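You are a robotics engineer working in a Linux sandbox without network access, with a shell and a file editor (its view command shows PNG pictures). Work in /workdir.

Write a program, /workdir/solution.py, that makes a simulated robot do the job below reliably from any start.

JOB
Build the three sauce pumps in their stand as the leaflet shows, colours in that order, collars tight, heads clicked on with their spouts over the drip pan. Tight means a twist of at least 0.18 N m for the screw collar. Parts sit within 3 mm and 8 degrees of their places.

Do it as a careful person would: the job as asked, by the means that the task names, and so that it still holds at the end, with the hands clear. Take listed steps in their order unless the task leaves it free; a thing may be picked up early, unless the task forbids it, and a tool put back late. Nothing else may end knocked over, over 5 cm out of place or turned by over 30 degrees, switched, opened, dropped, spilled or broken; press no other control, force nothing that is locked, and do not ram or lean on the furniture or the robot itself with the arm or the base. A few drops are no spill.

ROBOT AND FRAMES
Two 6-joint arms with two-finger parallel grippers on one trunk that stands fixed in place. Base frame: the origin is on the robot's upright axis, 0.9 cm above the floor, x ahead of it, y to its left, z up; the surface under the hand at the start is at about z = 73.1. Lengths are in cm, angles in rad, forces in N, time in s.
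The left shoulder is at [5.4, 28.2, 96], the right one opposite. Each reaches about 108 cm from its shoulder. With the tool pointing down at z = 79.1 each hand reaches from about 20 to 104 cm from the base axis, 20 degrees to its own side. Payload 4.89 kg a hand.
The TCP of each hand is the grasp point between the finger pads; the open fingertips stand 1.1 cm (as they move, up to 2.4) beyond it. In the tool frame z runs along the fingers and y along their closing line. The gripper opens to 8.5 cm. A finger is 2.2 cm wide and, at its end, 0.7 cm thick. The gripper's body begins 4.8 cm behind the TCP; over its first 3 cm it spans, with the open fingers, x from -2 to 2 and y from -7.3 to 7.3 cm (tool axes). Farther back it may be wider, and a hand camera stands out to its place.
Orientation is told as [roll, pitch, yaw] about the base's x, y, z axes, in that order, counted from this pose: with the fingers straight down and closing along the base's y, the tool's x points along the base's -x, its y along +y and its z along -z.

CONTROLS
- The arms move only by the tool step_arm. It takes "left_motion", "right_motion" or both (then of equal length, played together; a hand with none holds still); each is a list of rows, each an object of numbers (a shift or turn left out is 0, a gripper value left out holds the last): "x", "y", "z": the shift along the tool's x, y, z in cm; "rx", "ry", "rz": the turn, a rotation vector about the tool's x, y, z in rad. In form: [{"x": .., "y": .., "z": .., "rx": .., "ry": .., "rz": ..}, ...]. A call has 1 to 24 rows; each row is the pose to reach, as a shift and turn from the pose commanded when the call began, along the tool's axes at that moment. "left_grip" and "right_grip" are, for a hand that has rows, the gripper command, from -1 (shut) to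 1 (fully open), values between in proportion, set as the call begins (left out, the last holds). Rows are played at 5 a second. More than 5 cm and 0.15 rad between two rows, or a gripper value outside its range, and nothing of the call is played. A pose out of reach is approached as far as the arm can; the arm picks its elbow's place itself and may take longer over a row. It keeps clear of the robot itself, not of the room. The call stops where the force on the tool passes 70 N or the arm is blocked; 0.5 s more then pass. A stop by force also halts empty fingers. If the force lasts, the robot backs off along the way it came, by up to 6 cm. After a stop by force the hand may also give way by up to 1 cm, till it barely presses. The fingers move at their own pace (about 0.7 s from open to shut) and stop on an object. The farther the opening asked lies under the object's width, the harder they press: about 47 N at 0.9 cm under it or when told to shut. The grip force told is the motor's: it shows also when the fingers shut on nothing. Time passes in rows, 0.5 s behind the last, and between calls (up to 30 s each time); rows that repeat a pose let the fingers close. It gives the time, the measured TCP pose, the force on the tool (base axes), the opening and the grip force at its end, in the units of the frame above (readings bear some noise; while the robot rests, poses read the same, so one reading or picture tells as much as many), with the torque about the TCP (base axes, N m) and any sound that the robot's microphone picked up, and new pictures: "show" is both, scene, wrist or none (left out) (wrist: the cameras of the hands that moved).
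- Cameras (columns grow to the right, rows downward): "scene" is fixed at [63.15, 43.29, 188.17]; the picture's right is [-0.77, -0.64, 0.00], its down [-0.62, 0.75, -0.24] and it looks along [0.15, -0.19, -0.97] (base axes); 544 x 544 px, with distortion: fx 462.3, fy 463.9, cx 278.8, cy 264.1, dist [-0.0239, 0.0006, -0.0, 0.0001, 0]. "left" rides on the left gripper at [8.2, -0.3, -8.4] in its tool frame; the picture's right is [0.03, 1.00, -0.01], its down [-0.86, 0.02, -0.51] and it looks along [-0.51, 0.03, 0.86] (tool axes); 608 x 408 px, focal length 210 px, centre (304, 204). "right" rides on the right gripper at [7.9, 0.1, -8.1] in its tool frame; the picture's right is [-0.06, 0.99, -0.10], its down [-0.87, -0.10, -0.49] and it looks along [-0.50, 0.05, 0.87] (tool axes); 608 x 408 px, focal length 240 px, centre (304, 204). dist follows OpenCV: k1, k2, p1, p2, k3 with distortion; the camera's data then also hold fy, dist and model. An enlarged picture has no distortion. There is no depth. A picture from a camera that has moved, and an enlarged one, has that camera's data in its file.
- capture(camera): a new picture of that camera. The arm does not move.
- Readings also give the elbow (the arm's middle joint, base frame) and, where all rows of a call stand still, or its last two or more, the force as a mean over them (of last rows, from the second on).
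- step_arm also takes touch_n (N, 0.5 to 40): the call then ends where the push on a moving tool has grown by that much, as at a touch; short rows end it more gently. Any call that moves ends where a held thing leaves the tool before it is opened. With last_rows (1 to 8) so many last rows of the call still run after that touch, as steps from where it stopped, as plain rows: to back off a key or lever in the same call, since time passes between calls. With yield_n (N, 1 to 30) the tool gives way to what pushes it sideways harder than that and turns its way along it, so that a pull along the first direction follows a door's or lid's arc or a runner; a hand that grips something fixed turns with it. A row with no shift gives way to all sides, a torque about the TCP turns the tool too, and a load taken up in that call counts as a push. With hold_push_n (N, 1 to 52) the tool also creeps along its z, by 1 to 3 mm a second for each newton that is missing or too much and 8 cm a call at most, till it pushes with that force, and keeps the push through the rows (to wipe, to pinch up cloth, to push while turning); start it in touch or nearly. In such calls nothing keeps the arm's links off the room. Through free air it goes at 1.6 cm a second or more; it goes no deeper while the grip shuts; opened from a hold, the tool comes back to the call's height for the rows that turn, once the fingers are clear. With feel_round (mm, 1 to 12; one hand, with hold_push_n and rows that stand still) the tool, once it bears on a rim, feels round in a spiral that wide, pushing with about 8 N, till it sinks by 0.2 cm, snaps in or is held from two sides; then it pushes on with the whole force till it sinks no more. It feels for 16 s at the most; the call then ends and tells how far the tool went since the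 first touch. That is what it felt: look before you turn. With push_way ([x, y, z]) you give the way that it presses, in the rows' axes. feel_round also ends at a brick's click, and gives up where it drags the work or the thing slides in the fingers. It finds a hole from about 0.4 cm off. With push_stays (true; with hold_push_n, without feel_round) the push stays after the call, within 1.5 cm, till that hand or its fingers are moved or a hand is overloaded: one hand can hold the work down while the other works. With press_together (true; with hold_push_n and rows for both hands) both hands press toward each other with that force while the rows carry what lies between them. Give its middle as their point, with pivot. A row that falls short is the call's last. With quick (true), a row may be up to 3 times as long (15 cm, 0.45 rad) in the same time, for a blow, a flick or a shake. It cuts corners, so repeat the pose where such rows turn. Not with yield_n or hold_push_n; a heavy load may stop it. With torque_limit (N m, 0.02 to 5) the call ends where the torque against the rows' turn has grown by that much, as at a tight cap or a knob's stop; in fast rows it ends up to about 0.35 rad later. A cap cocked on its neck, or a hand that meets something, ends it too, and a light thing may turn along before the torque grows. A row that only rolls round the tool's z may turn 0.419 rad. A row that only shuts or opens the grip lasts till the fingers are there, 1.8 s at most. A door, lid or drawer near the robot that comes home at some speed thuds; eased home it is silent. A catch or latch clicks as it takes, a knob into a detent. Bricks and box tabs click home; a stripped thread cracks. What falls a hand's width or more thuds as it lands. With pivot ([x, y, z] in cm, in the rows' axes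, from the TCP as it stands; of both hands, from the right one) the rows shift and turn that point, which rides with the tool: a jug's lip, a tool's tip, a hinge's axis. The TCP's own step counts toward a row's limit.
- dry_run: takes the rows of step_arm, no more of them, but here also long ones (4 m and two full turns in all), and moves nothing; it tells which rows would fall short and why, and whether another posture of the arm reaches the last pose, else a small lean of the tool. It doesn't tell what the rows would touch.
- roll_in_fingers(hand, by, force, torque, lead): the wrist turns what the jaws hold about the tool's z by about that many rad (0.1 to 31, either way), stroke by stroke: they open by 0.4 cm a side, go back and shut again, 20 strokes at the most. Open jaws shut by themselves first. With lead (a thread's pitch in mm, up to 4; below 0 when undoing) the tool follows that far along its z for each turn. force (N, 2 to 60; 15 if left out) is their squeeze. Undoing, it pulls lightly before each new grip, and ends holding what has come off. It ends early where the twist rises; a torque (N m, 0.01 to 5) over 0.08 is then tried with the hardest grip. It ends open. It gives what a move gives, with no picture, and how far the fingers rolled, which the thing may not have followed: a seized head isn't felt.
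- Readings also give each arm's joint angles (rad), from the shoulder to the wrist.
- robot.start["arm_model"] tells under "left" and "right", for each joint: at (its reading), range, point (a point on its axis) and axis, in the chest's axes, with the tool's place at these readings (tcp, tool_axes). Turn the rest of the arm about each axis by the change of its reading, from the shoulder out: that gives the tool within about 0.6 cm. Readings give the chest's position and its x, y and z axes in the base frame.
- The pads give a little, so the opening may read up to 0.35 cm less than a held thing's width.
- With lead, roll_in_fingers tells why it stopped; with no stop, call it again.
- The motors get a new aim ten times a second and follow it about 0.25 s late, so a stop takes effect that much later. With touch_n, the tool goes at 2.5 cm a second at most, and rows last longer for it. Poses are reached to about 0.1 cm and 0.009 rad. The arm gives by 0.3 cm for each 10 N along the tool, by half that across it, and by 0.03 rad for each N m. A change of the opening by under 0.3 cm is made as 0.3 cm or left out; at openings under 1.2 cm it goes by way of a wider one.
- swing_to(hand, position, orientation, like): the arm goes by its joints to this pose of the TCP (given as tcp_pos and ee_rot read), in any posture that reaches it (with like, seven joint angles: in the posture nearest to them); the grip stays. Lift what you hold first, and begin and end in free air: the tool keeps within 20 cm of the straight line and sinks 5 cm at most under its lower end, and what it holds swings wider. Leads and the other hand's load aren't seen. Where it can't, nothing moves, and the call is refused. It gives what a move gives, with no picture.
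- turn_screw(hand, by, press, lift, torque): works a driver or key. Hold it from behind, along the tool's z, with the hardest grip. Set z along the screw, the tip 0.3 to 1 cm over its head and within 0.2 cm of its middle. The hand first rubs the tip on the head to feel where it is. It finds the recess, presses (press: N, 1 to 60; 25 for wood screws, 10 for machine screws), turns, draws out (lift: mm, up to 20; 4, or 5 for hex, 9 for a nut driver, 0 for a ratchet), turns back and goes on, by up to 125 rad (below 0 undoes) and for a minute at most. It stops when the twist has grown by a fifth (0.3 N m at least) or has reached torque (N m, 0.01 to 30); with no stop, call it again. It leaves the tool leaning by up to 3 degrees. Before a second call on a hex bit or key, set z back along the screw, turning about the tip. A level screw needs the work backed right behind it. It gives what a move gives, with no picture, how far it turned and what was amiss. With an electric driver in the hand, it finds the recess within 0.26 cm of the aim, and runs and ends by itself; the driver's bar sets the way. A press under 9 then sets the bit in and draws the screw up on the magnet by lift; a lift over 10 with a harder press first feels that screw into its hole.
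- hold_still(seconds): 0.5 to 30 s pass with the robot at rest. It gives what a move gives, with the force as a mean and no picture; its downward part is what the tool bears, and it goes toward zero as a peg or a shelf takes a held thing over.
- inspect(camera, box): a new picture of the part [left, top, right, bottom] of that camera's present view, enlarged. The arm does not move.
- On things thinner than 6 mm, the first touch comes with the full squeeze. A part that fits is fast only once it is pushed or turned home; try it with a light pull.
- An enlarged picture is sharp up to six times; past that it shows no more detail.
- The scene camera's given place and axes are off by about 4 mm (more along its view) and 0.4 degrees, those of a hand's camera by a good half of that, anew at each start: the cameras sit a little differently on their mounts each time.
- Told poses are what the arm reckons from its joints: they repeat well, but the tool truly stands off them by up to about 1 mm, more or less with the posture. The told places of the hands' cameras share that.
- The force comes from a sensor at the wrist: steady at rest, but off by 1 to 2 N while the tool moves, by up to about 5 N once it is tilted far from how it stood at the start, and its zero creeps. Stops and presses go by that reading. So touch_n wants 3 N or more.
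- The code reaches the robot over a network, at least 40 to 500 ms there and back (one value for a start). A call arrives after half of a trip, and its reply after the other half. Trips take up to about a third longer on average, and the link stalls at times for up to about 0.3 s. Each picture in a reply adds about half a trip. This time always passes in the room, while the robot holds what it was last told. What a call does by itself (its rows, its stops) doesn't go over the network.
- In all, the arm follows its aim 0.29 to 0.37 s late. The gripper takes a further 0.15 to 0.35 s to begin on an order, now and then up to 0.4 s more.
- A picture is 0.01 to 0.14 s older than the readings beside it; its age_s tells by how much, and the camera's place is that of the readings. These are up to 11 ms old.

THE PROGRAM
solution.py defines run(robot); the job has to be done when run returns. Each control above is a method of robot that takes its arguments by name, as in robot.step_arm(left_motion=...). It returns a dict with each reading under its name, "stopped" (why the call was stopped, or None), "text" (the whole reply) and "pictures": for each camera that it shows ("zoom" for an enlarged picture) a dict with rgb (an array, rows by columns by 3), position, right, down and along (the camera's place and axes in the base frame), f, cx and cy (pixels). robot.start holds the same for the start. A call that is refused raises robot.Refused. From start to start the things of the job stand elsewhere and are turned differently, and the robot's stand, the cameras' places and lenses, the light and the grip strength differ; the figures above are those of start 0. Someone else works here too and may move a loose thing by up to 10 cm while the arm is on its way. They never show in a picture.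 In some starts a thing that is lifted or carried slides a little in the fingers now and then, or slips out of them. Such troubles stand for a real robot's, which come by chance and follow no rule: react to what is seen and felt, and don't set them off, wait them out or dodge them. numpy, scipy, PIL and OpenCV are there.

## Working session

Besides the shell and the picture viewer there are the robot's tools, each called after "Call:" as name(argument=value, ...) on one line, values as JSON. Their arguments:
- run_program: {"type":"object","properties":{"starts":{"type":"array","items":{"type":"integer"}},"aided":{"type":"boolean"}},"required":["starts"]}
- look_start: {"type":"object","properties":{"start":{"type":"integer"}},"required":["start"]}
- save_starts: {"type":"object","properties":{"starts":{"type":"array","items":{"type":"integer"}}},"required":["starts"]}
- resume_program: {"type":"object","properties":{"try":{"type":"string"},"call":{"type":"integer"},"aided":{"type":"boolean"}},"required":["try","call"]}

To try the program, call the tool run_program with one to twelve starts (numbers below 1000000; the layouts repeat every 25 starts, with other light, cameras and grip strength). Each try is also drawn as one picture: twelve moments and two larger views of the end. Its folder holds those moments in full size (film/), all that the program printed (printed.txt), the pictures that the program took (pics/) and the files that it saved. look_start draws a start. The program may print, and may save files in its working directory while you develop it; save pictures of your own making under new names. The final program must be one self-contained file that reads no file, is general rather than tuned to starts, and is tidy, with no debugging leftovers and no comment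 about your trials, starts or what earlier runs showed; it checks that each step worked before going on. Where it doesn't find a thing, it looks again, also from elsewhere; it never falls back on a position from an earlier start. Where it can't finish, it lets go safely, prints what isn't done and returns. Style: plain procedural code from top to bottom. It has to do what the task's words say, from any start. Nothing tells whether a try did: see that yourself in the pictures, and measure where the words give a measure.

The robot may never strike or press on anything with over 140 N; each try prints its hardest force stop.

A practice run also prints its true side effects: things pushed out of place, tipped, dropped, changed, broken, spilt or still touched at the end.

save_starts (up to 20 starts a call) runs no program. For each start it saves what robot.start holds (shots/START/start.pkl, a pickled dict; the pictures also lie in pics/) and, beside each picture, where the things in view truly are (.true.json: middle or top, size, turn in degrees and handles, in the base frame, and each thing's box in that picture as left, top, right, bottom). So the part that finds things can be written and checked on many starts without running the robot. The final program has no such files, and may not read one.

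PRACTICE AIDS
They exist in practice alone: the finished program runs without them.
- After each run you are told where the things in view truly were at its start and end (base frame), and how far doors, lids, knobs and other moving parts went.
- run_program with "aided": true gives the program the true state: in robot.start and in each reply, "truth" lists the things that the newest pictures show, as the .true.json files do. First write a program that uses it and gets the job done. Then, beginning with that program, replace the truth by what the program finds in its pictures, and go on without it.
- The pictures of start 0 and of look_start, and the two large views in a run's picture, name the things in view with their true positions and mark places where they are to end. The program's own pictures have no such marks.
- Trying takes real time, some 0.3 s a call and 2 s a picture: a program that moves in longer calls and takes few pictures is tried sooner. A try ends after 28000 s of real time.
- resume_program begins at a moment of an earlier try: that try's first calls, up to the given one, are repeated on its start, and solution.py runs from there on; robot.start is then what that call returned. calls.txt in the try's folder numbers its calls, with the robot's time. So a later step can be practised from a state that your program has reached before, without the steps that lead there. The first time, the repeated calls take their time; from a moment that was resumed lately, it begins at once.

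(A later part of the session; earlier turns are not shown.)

View /workdir/tmp/a.png

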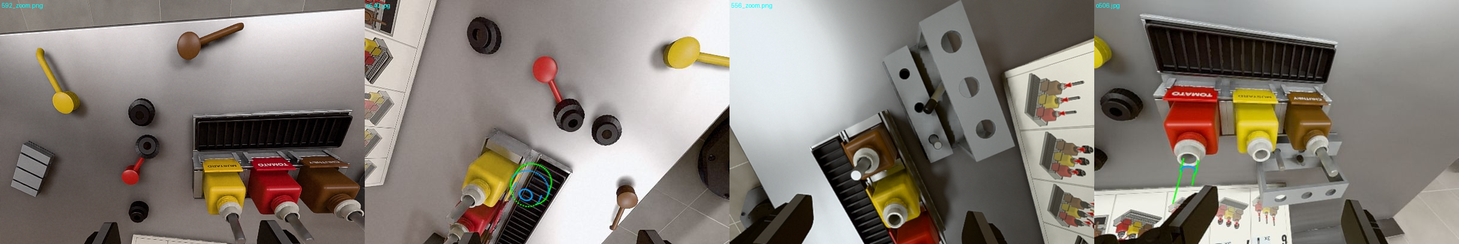

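```bash
cd /workdir && wc -l src/*.py && cat build.sh && cat src/00_head.py src/10_frames.py src/20_solids.py
```

```text
    20 src/00_head.py
    62 src/10_frames.py
   122 src/20_solids.py
   220 src/25_things.py
    49 src/27_pumps.py
   123 src/30_arms.py
   188 src/40_vision.py
   259 src/45_search.py
   245 src/50_plan.py
   322 src/60_look.py
   190 src/70_carry.py
   306 src/80_job.py
    17 src/x1.py
     9 src/x7.py
     8 src/x8.py
     8 src/x9.py
    93 src/z_log.py
  2241 total
#!/bin/sh
# ./build.sh final | ./build.sh [extra dev file]
cd /workdir
if [ "$1" = final ]; then cat src/[0-9]*.py > solution.py; else cat src/[0-9]*.py $1 src/z_log.py > solution.py; fi
python3 -m py_compile solution.py && wc -l solution.py
"""Build three sauce pumps in their stand, as the leaflet shows.

The hand cameras survey the table, and every thing is found by fitting the edges of its
shape to the pictures. The stand is set where both arms reach it. Each part is then looked
at again, picked up, measured in the fingers, put in under force control and checked.
Lengths are in cm, angles in rad, forces in N. A pose is a 4 x 4 matrix.
"""

import math
from functools import cache
from types import SimpleNamespace

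import cv2
import numpy as np
from scipy.spatial import ConvexHull, cKDTree
from scipy.spatial.transform import Rotation


class Mishap(RuntimeError):
    """Something went amiss that another attempt may put right."""


# ----------------------------------------------------------------------------
# Frames
# ----------------------------------------------------------------------------

def frame(axes, place):
    pose = np.eye(4)
    pose[:3, :3], pose[:3, 3] = axes, place
    return pose


def shift(x=0.0, y=0.0, z=0.0):
    return frame(np.eye(3), (x, y, z))


def spin(x=0.0, y=0.0, z=0.0):
    """The pose that turns by this rotation vector."""
    return frame(cv2.Rodrigues(np.array([x, y, z], float))[0], (0, 0, 0))


def turn_of(pose):
    """The rotation vector of a pose."""
    return Rotation.from_matrix(pose[:3, :3]).as_rotvec()


def yaw_of(pose):
    return math.atan2(pose[1, 0], pose[0, 0])


def inverse(pose):
    return frame(pose[:3, :3].T, -pose[:3, :3].T @ pose[:3, 3])


def apply(pose, points):
    return np.asarray(points, float) @ pose[:3, :3].T + pose[:3, 3]


def length(vector):
    return float(np.linalg.norm(vector))


def unit(vectors):
    return vectors / (np.linalg.norm(vectors, axis=-1, keepdims=True) + 1e-12)


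def apart(one, two):
    """The distance and the angle between two poses."""
    return length(one[:3, 3] - two[:3, 3]), length(turn_of(inverse(one) @ two))


def cheapest(costs):
    return np.unravel_index(costs.argmin(), costs.shape)


def turns(count):
    """So many even turns about z."""
    return np.array([spin(z=math.tau * k / count) for k in range(count)])


UP = np.array([0.0, 0.0, 1.0])
DOWN = spin(y=math.pi)


# ----------------------------------------------------------------------------
# Shapes: convex solids, with points along their edges and over their skin
# ----------------------------------------------------------------------------

def box(x0, x1, y0, y1, z0, z1):
    return [(x, y, z) for x in (x0, x1) for y in (y0, y1) for z in (z0, z1)]


def ring(radius, z, x=0.0, y=0.0, sides=32):
    angles = np.arange(sides + 1) * math.tau / sides
    return [(x + radius * math.cos(a), y + radius * math.sin(a), z) for a in angles]


def lathe(*profile):
    """The corners of a round solid with this profile of (radius, z)."""
    return [point for radius, z in profile for point in ring(radius, z)]


def rounded(half_x, half_y, radius, *profile):
    """The corners of a box with rounded sides and this profile of (inset, z)."""
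    return [(sx * (half_x - radius + (radius - inset) * math.cos(a)),
             sy * (half_y - radius + (radius - inset) * math.sin(a)), z)
            for inset, z in profile for sx in (-1, 1) for sy in (-1, 1)
            for a in np.linspace(0, math.pi / 2, 5)]


def rod(start, end, radius):
    """The corners of a round bar that lies in the plane x = 0."""
    across = np.cross(unit(np.subtract(end, start)), (1.0, 0.0, 0.0))
    return [np.add(tip, (x, 0, 0)) + y * across
            for tip in (start, end) for x, y, _ in ring(radius, 0, sides=16)]


def depth_outside(planes, points):
    """How far points lie outside a convex solid at least; negative inside."""
    return (points @ planes[:, :3].T + planes[:, 3]).max(axis=1)


def thinned(points, spacing):
    """One point of each cell of this size."""
    return points[np.unique((points / spacing).round(), axis=0, return_index=True)[1]]


def skin_of(hull):
    """Points all over the faces of a convex hull."""
    points = []
    for corners in hull.points[hull.simplices]:
        steps = np.linspace(0, 1, 2 + int(length(np.ptp(corners, axis=0)) / 0.3))
        a, b = (part.ravel() for part in np.meshgrid(steps, steps))
        points.append(np.column_stack([a, b, 1 - a - b])[a + b < 1.001] @ corners)
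    return np.concatenate(points)


def make_shape(solids, marks=(), spacing=0.25):
    """Sample solids, and lines (points, face normal) that are drawn on them."""
    hulls = [ConvexHull(corners) for corners in solids]
    planes = [np.unique(hull.equations.round(6), axis=0) for hull in hulls]
    edges = [(a, b, normal, normal, True, -1)
             for line, normal in marks for a, b in zip(line, line[1:])]
    for owner, hull in enumerate(hulls):
        for face, neighbours in enumerate(hull.neighbors):
            for corner, other in enumerate(neighbours):
                one, two = hull.equations[face, :3], hull.equations[other, :3]
                if other > face and one @ two < 0.99999:
                    a, b = hull.points[np.delete(hull.simplices[face], corner)]
                    edges.append((a, b, one, two, one @ two < 0.7, owner))
    rows = []
    for a, b, one, two, sharp, owner in edges:
        way = np.subtract(b, a)
        count = max(1, round(length(way) / spacing))
        rows += [(*(a + way * (k + 0.5) / count), *way / count, *one, *two, sharp, owner)
                 for k in range(count)]
    rows = np.array(rows)
    for owner, solid in enumerate(planes):
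        buried = depth_outside(solid, rows[:, :3]) < 0.004
        rows = rows[~buried | (rows[:, 13] == owner) | (rows[:, 13] < 0)]
    corners = np.concatenate(solids)
    middle = (np.min(solids[0], axis=0) + np.max(solids[0], axis=0)) / 2
    return SimpleNamespace(
        scale=1.0, solids=solids, planes=planes, corners=corners, middle=middle,
        size=np.linalg.norm(corners - middle, axis=1).max(),
        skin=thinned(np.concatenate([rows[:, :3], *map(skin_of, hulls)]), 0.35),
        at=rows[:, 0:3], way=rows[:, 3:6], one=rows[:, 6:9], two=rows[:, 9:12],
        sharp=rows[:, 12] > 0)


def sized(shape, scale):
    """A shape at this scale of its design."""
    factor = scale / shape.scale
    changed = {name: getattr(shape, name) * factor
               for name in ("scale", "size", "corners", "middle", "skin", "at", "way")}
    changed["solids"] = [np.multiply(corners, factor) for corners in shape.solids]
    changed["planes"] = [planes * (1, 1, 1, factor) for planes in shape.planes]
    return SimpleNamespace(**{**vars(shape), **changed})


def crossings(shape, points, eye):
    """Which sight lines pass through a shape before their point, and which behind it."""
    before = np.zeros(len(points), bool)
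    behind = np.zeros(len(points), bool)
    for planes in shape.planes:
        here = points @ planes[:, :3].T + planes[:, 3]
        change = here - (planes[:, :3] @ eye + planes[:, 3])
        part = here / np.where(np.abs(change) < 1e-9, 1e-9, change)
        enter = np.where(change > -1e-9, part, -np.inf).max(axis=1)
        leave = np.where(change <= -1e-9, part, np.inf).min(axis=1)
        before |= (enter < leave) & (leave > 0) & (enter < 1)
        behind |= (enter < leave) & (leave <= 0)
    return before, behind


def outline(shape, eye):
    """Which edge points of a shape are seen from eye, and which of those lie on its rim."""
    sight = eye - shape.at
    one = (shape.one * sight).sum(axis=1) > 0
    two = (shape.two * sight).sum(axis=1) > 0
    index = np.flatnonzero((one != two) | (one & shape.sharp))
    lifted = shape.at[index] + 0.01 * unit(shape.one[index] + shape.two[index])
    hidden, backed = crossings(shape, lifted, eye)
    return index[~hidden], ((one != two)[index] & ~backed)[~hidden]
```

```bash
cd /workdir && cat src/25_things.py src/27_pumps.py src/30_arms.py
```

```text
# ----------------------------------------------------------------------------
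# The things, at their design size; the true scale is measured on the stand
# ----------------------------------------------------------------------------

SIGNS = (-1, 1)
POCKETS = (-8.0, 0.0, 8.0)
RACK_HOLES = (-5.5, 0.0, 5.5)
SLOTS = (-3.5, 0.0, 3.5)
SHEET = shift(z=0.5) @ spin(x=math.pi / 3)


def stand_shape():
    """x runs to the right as seen from the tray, y from the tray to the pockets."""
    solids = [box(-12.5, 12.5, -7.6, 7.6, 0, 0.5), box(-12.5, 12.5, -7.6, -7.27, 0.5, 1.55),
              box(-12.5, 12.5, -1.65, -1.3, 0.5, 1.55)]
    wall = ((3.4, 0.5), (3.4, 5.0), (3.1, 5.0), (2.8, 4.2), (2.8, 0.5))
    divider = ((2.78, 0.5), (2.78, 4.2), (3.1, 5.0), (4.9, 5.0), (5.22, 4.2), (5.22, 0.5))
    end = ((10.78, 0.5), (10.78, 4.2), (11.1, 5.0), (12.5, 5.0), (12.5, 0.5))
    lip = ((-0.28, 0.5), (-0.28, 3.7), (-0.51, 4.2), (-0.56, 4.2), (-0.56, 0.5))
    for sign in SIGNS:
        solids.append([(x, 3.55 + sign * y, z) for x in (-12.5, 12.5) for y, z in wall])
        solids += [[(sign * x, y, z) for y in (0.75, 6.35) for x, z in profile]
                   for profile in (divider, end)]
        solids.append(box(sign * 12.1, sign * 12.5, -7.27, -1.65, 0.5, 1.55))
        for middle in POCKETS:
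            solids.append(box(middle + sign * 3.1, middle + sign * 3.4, -0.28, 0.15, 0.5, 4.2))
            solids.append([(middle + sign * x, y, z) for x in (2.6, 3.4) for y, z in lip])
    solids += [box(middle - 3.1, middle + 3.1, -0.28, 0.15, 0.5, 2.7) for middle in POCKETS]
    return make_shape(solids, spacing=0.35)


def plate_shape():
    return make_shape([box(-3, 3, -0.15, 0.15, 0, 4.2)], spacing=0.15)


def plates_shape():
    """What shows of the three name plates in their block."""
    return make_shape([box(-3, 3, y - 0.15, y + 0.15, 1.75, 4.75) for y in sorted(SLOTS, key=abs)])


def pan_shape():
    return make_shape([rounded(11.92, 2.62, 0.45, (0.2, 0), (0, 0.2), (0, 2.0))], spacing=0.35)


def bottle_shape():
    body = rounded(2.69, 2.69, 0.63, (0.61, 0), (0.32, 0.09), (0.09, 0.35), (0, 0.7),
                   (0, 8.84), (0.05, 9.08), (0.18, 9.29), (0.38, 9.42), (0.61, 9.47))
    neck = lathe((1.57, 9.47), (1.57, 11.0), (1.47, 11.1))
    return make_shape([body, neck], [(ring(1.14, 11.1), UP)])


def barrel_shape():
    return make_shape([lathe((0.375, 5.56), (1.05, 6.8), (1.05, 9.55)),
                       lathe((0.375, 0), (0.375, 5.56)), lathe((1.56, 9.55), (1.56, 9.9)),
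                       lathe((1.05, 9.9), (1.05, 11.1))], [(ring(0.78, 11.1), UP)])


def seal_shape():
    """The black lower end of a plunger."""
    return make_shape([lathe((0.72, 0), (0.72, 1.93))])


def plunger_shape():
    return make_shape([lathe((0.6, 1.93), (0.6, 7.35), (0.48, 7.5))] + seal_shape().solids,
                      [(ring(0.72, 1.93)[k:k + 2], ring(1, 0)[k]) for k in range(32)], spacing=0.15)


def collar_shape():
    return make_shape([lathe((2.08, 0), (2.08, 1.77), (1.48, 2.05)),
                       lathe((1.48, 2.05), (1.48, 3.0), (1.38, 3.1))], [(ring(0.65, 3.1), UP)])


def head_shape():
    """The spout points along -y."""
    return make_shape([lathe((1.48, 1.04), (1.59, 2.43), (0.95, 2.6), (0.1, 2.7)),
                       lathe((1.48, 0), (1.48, 1.04)), rod((0, -1, 1.74), (0, -6.52, 1.74), 0.43),
                       rod((0, -6.52, 1.74), (0, -7.36, 0.64), 0.4)])


def rack_shape():
    """The plungers stand along x; the tall bridge lies toward +y."""
    solids = [box(-9, 9, -2.27, 8.5, 0, 0.5), box(-9, 9, -2, 2, 0.5, 3),
              box(-9, 9, 3.5, 8.5, 9.7, 10.2)]
    solids += [box(sign * 9, sign * 8.3, 3.5, 8.5, 0.5, 9.7) for sign in SIGNS]
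    holes = [(ring(radius, z, x, y, 16), UP)
             for x in RACK_HOLES for radius, y, z in ((0.825, 0, 3), (1.2, 6, 10.2))]
    return make_shape(solids, holes, spacing=0.4)


def block_shape():
    """The slotted block in which the name plates stand."""
    teeth = [box(-2.48, 2.48, sign * near, sign * far, 0.55, 1.75)
             for sign in SIGNS for near, far in ((0.2, 3.3), (3.7, 5.45))]
    return make_shape([box(-2.48, 2.48, -5.45, 5.45, 0, 0.55)] + teeth)


def leaflet_shape():
    """A board that leans back toward +y, with the lines between its panels."""
    lines = [((x, 0.8, 0), (x, 27.5, 0)) for x in np.linspace(-20.5, 20.5, 6)]
    lines += [((-20.5, y, 0), (20.5, y, 0)) for y in (0.8, 14.15, 27.5)]
    return make_shape([apply(SHEET, box(-21.5, 21.5, 0, 30.7, -0.1, 0))],
                      [(apply(SHEET, line), SHEET[:3, 2]) for line in lines], spacing=0.8)


def pads_shape(opening):
    """The two finger pads, in the tool frame."""
    tip, half = fingertip(opening), opening / 2
    profile = [(1.1, tip - 3.74)] + [(0.6 + 0.5 * math.cos(a), tip - 0.5 + 0.5 * math.sin(a))
                                     for a in np.linspace(0, math.pi / 2, 6)]
    return make_shape([[(side * x, sign * y, z) for side in SIGNS for x, z in profile
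                        for y in (half, half + 0.665)] for sign in SIGNS],
                      [([(1.1, sign * (half + 0.15), tip - back) for back in (0.5, 3.74)],
                        (1, 0, 0)) for sign in SIGNS], spacing=0.15)


# For each kind: its shape, its tint, how many turns about z look alike (0: any), and the ways
# it rests on the table, as (tilt about x, turn about its own z), the steadiest first.
STANDING, LYING, UPSIDE_DOWN = (0, 0), (math.pi / 2, 0), (math.pi, 0)
KINDS = {
    "pan": (pan_shape, "black", 2, [STANDING]),
    "stand": (stand_shape, "grey", 1, [STANDING]),
    "leaflet": (leaflet_shape, "white", 1, [STANDING]),
    "rack": (rack_shape, "grey", 1, [STANDING]),
    "bottle": (bottle_shape, "vivid", 4, [STANDING, LYING]),
    "plate": (plate_shape, "vivid", 2, [LYING, STANDING, (math.pi / 2, math.pi / 2)]),
    "plates": (plates_shape, "vivid", 2, [STANDING]),
    "block": (block_shape, "any", 2, [STANDING]),
    "head": (head_shape, "vivid", 1, [STANDING, (1.53, 1.42), (1.53, -1.42), (3.05, 0)]),
    "collar": (collar_shape, "black", 0, [STANDING, LYING, UPSIDE_DOWN]),
    "barrel": (barrel_shape, "grey", 0, [(1.455, 0)]),
    "plunger": (plunger_shape, "grey", 0, [(1.59, 0)]),
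    "seal": (seal_shape, "black", 0, []),
}


@cache
def design(kind):
    return KINDS[kind][0]()


def new_thing(world, kind, pose, hue=None):
    return SimpleNamespace(kind=kind, shape=sized(design(kind), world.scale), tint=KINDS[kind][1],
                           pose=pose, parts=[], hue=hue, colour=None, pump=None, fast=False,
                           home=None, misses=[])


def place(thing, pose):
    """Give a thing a new pose; the parts that it holds go along."""
    for part in thing.parts:
        place(part, pose @ inverse(thing.pose) @ part.pose)
    thing.pose = pose


def family(thing):
    """A thing with all that it holds."""
    return [thing] + [member for part in thing.parts for member in family(part)] if thing else []


def twin(thing):
    """A copy of a thing and its parts, to try poses with."""
    return SimpleNamespace(**{**vars(thing), "parts": [twin(part) for part in thing.parts]})


def detach(world, part):
    for thing in world.things:
        thing.parts = without(thing.parts, part)


def middle_of(thing):
    return apply(thing.pose, thing.shape.middle)


def lowest(thing, pose):
    """The height of a thing's underside in a pose."""
    return min(pose[2, 3], apply(pose, thing.shape.corners)[:, 2].min())


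def rests_of(world, thing):
    """The poses in which a thing rests on the table with its middle over the origin."""
    poses = [spin(x=tilt) @ spin(z=turn) @ shift(*-thing.shape.middle)
             for tilt, turn in KINDS[thing.kind][3]]
    return np.array([shift(z=world.table - lowest(thing, pose)) @ pose for pose in poses])


def settle(world, thing):
    """Take the one of a thing's alike poses that is nearest to rest; if near, make it exactly that."""
    alike = thing.pose @ turns(KINDS[thing.kind][2] or 360)
    ups = rests_of(world, thing)[:, 2, :3] @ alike[:, :3, :3].transpose(0, 2, 1)
    turn, rest = cheapest(-ups[..., 2].round(6))
    place(thing, alike[turn])
    middle = shift(*middle_of(thing))
    pose = middle @ spin(*np.cross(ups[turn, rest], UP)) @ inverse(middle) @ thing.pose
    if ups[turn, rest, 2] > 0.997 and abs(lowest(thing, pose) - world.table) < 0.25:
        place(thing, shift(z=world.table - lowest(thing, pose)) @ pose)


def keep_level(thing, before):
    """Give a thing the height and the slant that it had before, at its new place and turn."""
    middle = apply(before, thing.shape.middle)
    place(thing, shift(*middle_of(thing)[:2], middle[2]) @ spin(z=yaw_of(thing.pose @ inverse(before)))
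          @ shift(*-middle) @ before)


def all_of(world, kind):
    return [thing for thing in world.things if thing.kind == kind]


def stand_of(world):
    return all_of(world, "stand")[0]


def among(world, things):
    """The world as it would be with only these things."""
    return SimpleNamespace(**{**vars(world), "things": things})


def without(things, *left_out):
    return [thing for thing in things if all(thing is not other for other in left_out)]


# ----------------------------------------------------------------------------
# Where the parts belong
# ----------------------------------------------------------------------------

# The leaflet's steps in their order: each kind's place in the stand (y, z), how far above that it
# first meets its counterpart, what it is lined up with, and the pushes that may take it home.
STEPS = {
    "plate": (-0.08, 2.52, 1.68, "stand", (5,)),
    "pan": (-4.46, 0.72, 0.85, "stand", (5,)),
    "bottle": (3.55, 0.74, 4.26, "stand", (8,)),
    "barrel": (3.55, 2.27, 9.55, "bottle", (8, 16)),
    "plunger": (3.55, 9.95, 3.42, "barrel", (20, 30, 40, 50)),
    "collar": (3.55, 10.7, 6.75, "barrel", (8,)),
    "head": (3.55, 16.18, 1.27, "collar", (14, 20, 26, 33, 41, 50)),
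}
THREAD = 0.96
TWIST = 0.3


def holder_of(world, part):
    return next(thing for thing in all_of(world, STEPS[part.kind][3])
                if thing.kind == "stand" or thing.pump == part.pump)


def place_of(world, part, near=None):
    """Where a part belongs; of the turns that look alike, the one nearest to a pose."""
    y, z = STEPS[part.kind][:2]
    pose = stand_of(world).pose @ shift(*np.multiply((POCKETS[part.pump], y, z), world.scale))
    if holder_of(world, part).kind != "stand":
        pose[:2, 3] = holder_of(world, part).pose[:2, 3]
    order = KINDS[part.kind][2] or 360
    turn = yaw_of(inverse(pose) @ (part.pose if near is None else near))
    return pose @ spin(z=round(turn * order / math.tau) * math.tau / order)


def height_of(world, part):
    """How high a part is above its place."""
    return part.pose[2, 3] - place_of(world, part)[2, 3]


def nooks(world, part):
    """The poses in which a part may have dropped into any of the pumps."""
    if part.pump is None:
        return []
    y, z, depth = STEPS[part.kind][:3]
    return [stand_of(world).pose @ shift(*np.multiply((x, y, z + rise), world.scale))
            for x in POCKETS for rise in (0, THREAD, depth - 0.2)]


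# ----------------------------------------------------------------------------
# Arms: reach, bulk and plain moves
# ----------------------------------------------------------------------------

SHOULDER = np.array([6.0, 42.0, 96.0])
UPPER_ARM, FOREARM, WRIST, SIDE_STEP, TOOL = 42.5, 39.2, 10.0, 13.4, 24.2
OPEN = 8.5


def posture(hand, poses):
    """How the arm holds each tool pose: its angles, its stretch and where its joints are."""
    shoulder = SHOULDER * (1, hand.side, 1)
    wrist = poses[..., :3, 3] - TOOL * poses[..., :3, 2]
    x, y, z = np.moveaxis(wrist - shoulder, -1, 0)
    out = np.sqrt(np.maximum(x * x + y * y - SIDE_STEP ** 2, 1.0))
    heading = np.arctan2(y, x) + np.arctan2(hand.side * SIDE_STEP, out)
    ahead = np.stack([np.cos(heading), np.sin(heading), 0 * heading], axis=-1)
    forward = np.einsum("...i,...ij->...j", ahead, poses[..., :3, :3])
    leftward = np.einsum("...i,...ij->...j", np.cross(UP, ahead), poses[..., :3, :3])
    pitch = np.arctan2(-forward[..., 2], -poses[..., 2, 2])
    lean = np.arcsin(np.clip(leftward[..., 2], -1, 1))
    roll = np.arctan2(-leftward[..., 0], leftward[..., 1])
    out, z = out - WRIST * np.cos(pitch), z + WRIST * np.sin(pitch)
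    stretch = np.hypot(out, z)
    rise = np.arctan2(z, out) + np.arccos(np.clip(
        (UPPER_ARM ** 2 + stretch ** 2 - FOREARM ** 2) / (2 * UPPER_ARM * stretch), -1, 1))
    elbow = shoulder + UPPER_ARM * (np.cos(rise)[..., None] * ahead + np.sin(rise)[..., None] * UP)
    cuff = shoulder + out[..., None] * ahead + z[..., None] * UP
    knuckle = cuff - hand.side * SIDE_STEP * np.cross(UP, ahead)
    reached = (stretch > 28) & (stretch < 80.6) & (np.abs(roll) < 2.97) & (np.abs(lean) < 1.1)
    return SimpleNamespace(angles=np.stack([heading, pitch, lean, roll], axis=-1), stretch=stretch,
                           joints=np.stack([elbow, cuff, knuckle, wrist], axis=-2), reached=reached)


def fingertip(opening):
    """How far the fingertips stand beyond the TCP."""
    return math.sqrt(5.715 ** 2 - (opening / 2 - 0.52) ** 2) - 3.21


def gripper_balls(opening):
    """Balls (x, y, z, radius) that fill the gripper and its camera, in the tool frame."""
    tip, half = fingertip(opening), opening / 2
    finger = [(x, half + 0.42, tip - 0.5, 0.4) for x in (-0.65, 0, 0.65)]
    finger += [(x, half + 0.36, tip - back, 0.4)
               for x in (-0.75, 0, 0.75) for back in (1.0, 1.8, 2.6, 3.4)]
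    finger += [(x, half + 0.8, tip - back, 0.55) for x in (-0.55, 0.55) for back in (1.2, 2.1, 3.0)]
    finger += [(x, half + y, tip - back, 0.7)
               for x in (-1.3, 0, 1.3) for y, back in ((0.9, 4.2), (1.8, 4.6), (2.5, 5.1))]
    finger += [(0, half + 1.2, tip - 6.8, 2.2), (0, half / 2 + 2.8, -9.0, 2.4),
               (-1.6, 1.6, -8.4, 2.3), (1.6, 1.6, -8.4, 2.3)]
    link = np.linspace((half + 2.2, tip - 5.2), (5.7, -6.4 - 0.28 * opening), 4)[1:]
    finger += [(x, y, z, 1.0) for x in (-0.6, 0.6) for y, z in link]
    body = [(0, 0, -back, 4.6) for back in (11, 14, 17, 20)]
    body += [(-4.4, 0, -11, 2.6), (8.4, 0, -10.2, 3.0), (5.5, 0, -13.5, 2.8)]
    return np.array(finger + [(x, -y, z, radius) for x, y, z, radius in finger] + body)


def note(hand, reply):
    """Keep the readings of a reply."""
    name, hand.reply = hand.name, reply
    hand.clicks += any(sound in reply["text"].partition("heard")[2] for sound in ("snap", "click"))
    axes = Rotation.from_euler("xyz", reply[f"{name}_ee_rot"]).as_matrix()
    hand.tool = frame(axes, reply[f"{name}_tcp_pos"]) @ DOWN
    hand.force = np.array(reply[f"{name}_contact_force"], float)
    hand.opening = min(reply[f"{name}_grip_width"], OPEN + 0.1)


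def between(hand, start, end, step=4.5):
    """Poses along a straight line, turning the way that keeps the wrist in its range."""
    first, last = posture(hand, np.array([start, end])).angles
    count = max(1, math.ceil(apart(start, end)[0] / step))
    while True:
        poses = [start] + [
            frame(Rotation.from_euler("ZYX", angles[:3]).as_matrix(), place)
            @ spin(z=angles[3]) @ DOWN
            for angles, place in zip(np.linspace(first, last, count + 1)[1:],
                                     np.linspace(start[:3, 3], end[:3, 3], count + 1)[1:])]
        widest = max(apart(one, two)[1] for one, two in zip(poses, poses[1:]))
        if widest < 0.14:
            return poses[1:]
        count = math.ceil(count * widest / 0.135)


def check_load(hand):
    """Let the load's pose follow the hand, and notice when the fingers have lost it."""
    if hand.load:
        place(hand.load, hand.tool @ hand.hold)
        if (hand.opening < max(hand.width - 0.7, hand.width / 2)
                or "left the tool" in (hand.reply["stopped"] or "")):
            kind, hand.load = hand.load.kind, None
            raise Mishap(f"the {kind} slipped out of the fingers")


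def play(hand, poses, opening=None, **guard):
    """Move through poses; tell whether the move ran to its end."""
    if opening is not None:
        guard[f"{hand.name}_grip"] = float(np.clip(2 * opening / OPEN - 1, -1, 1))
    for first in range(0, len(poses), 24):
        batch = poses[first:first + 24]
        steps = [inverse(hand.aim) @ pose for pose in batch]
        rows = [dict(zip(("x", "y", "z", "rx", "ry", "rz"),
                         map(float, (*step[:3, 3], *turn_of(step))))) for step in steps]
        note(hand, hand.robot.step_arm(**{f"{hand.name}_motion": rows}, **guard))
        lag = inverse(batch[-1]) @ hand.tool
        distance, angle = apart(batch[-1], hand.tool)
        trust = 1.0 if hand.reply["stopped"] or distance > 0.12 or angle > 0.012 else 0.25
        hand.aim = batch[-1] @ shift(*trust * lag[:3, 3]) @ spin(*trust * turn_of(lag))
        check_load(hand)
        if hand.reply["stopped"]:
            return False
    return True


def move(hand, pose, step=4.5, **guard):
    """Move straight to a pose and settle there."""
    return play(hand, between(hand, hand.aim, pose, step) + [pose], **guard)


def set_opening(hand, opening):
    """Drive the fingers to an opening and wait till they stand."""
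    play(hand, [hand.aim] * 6, opening)
```

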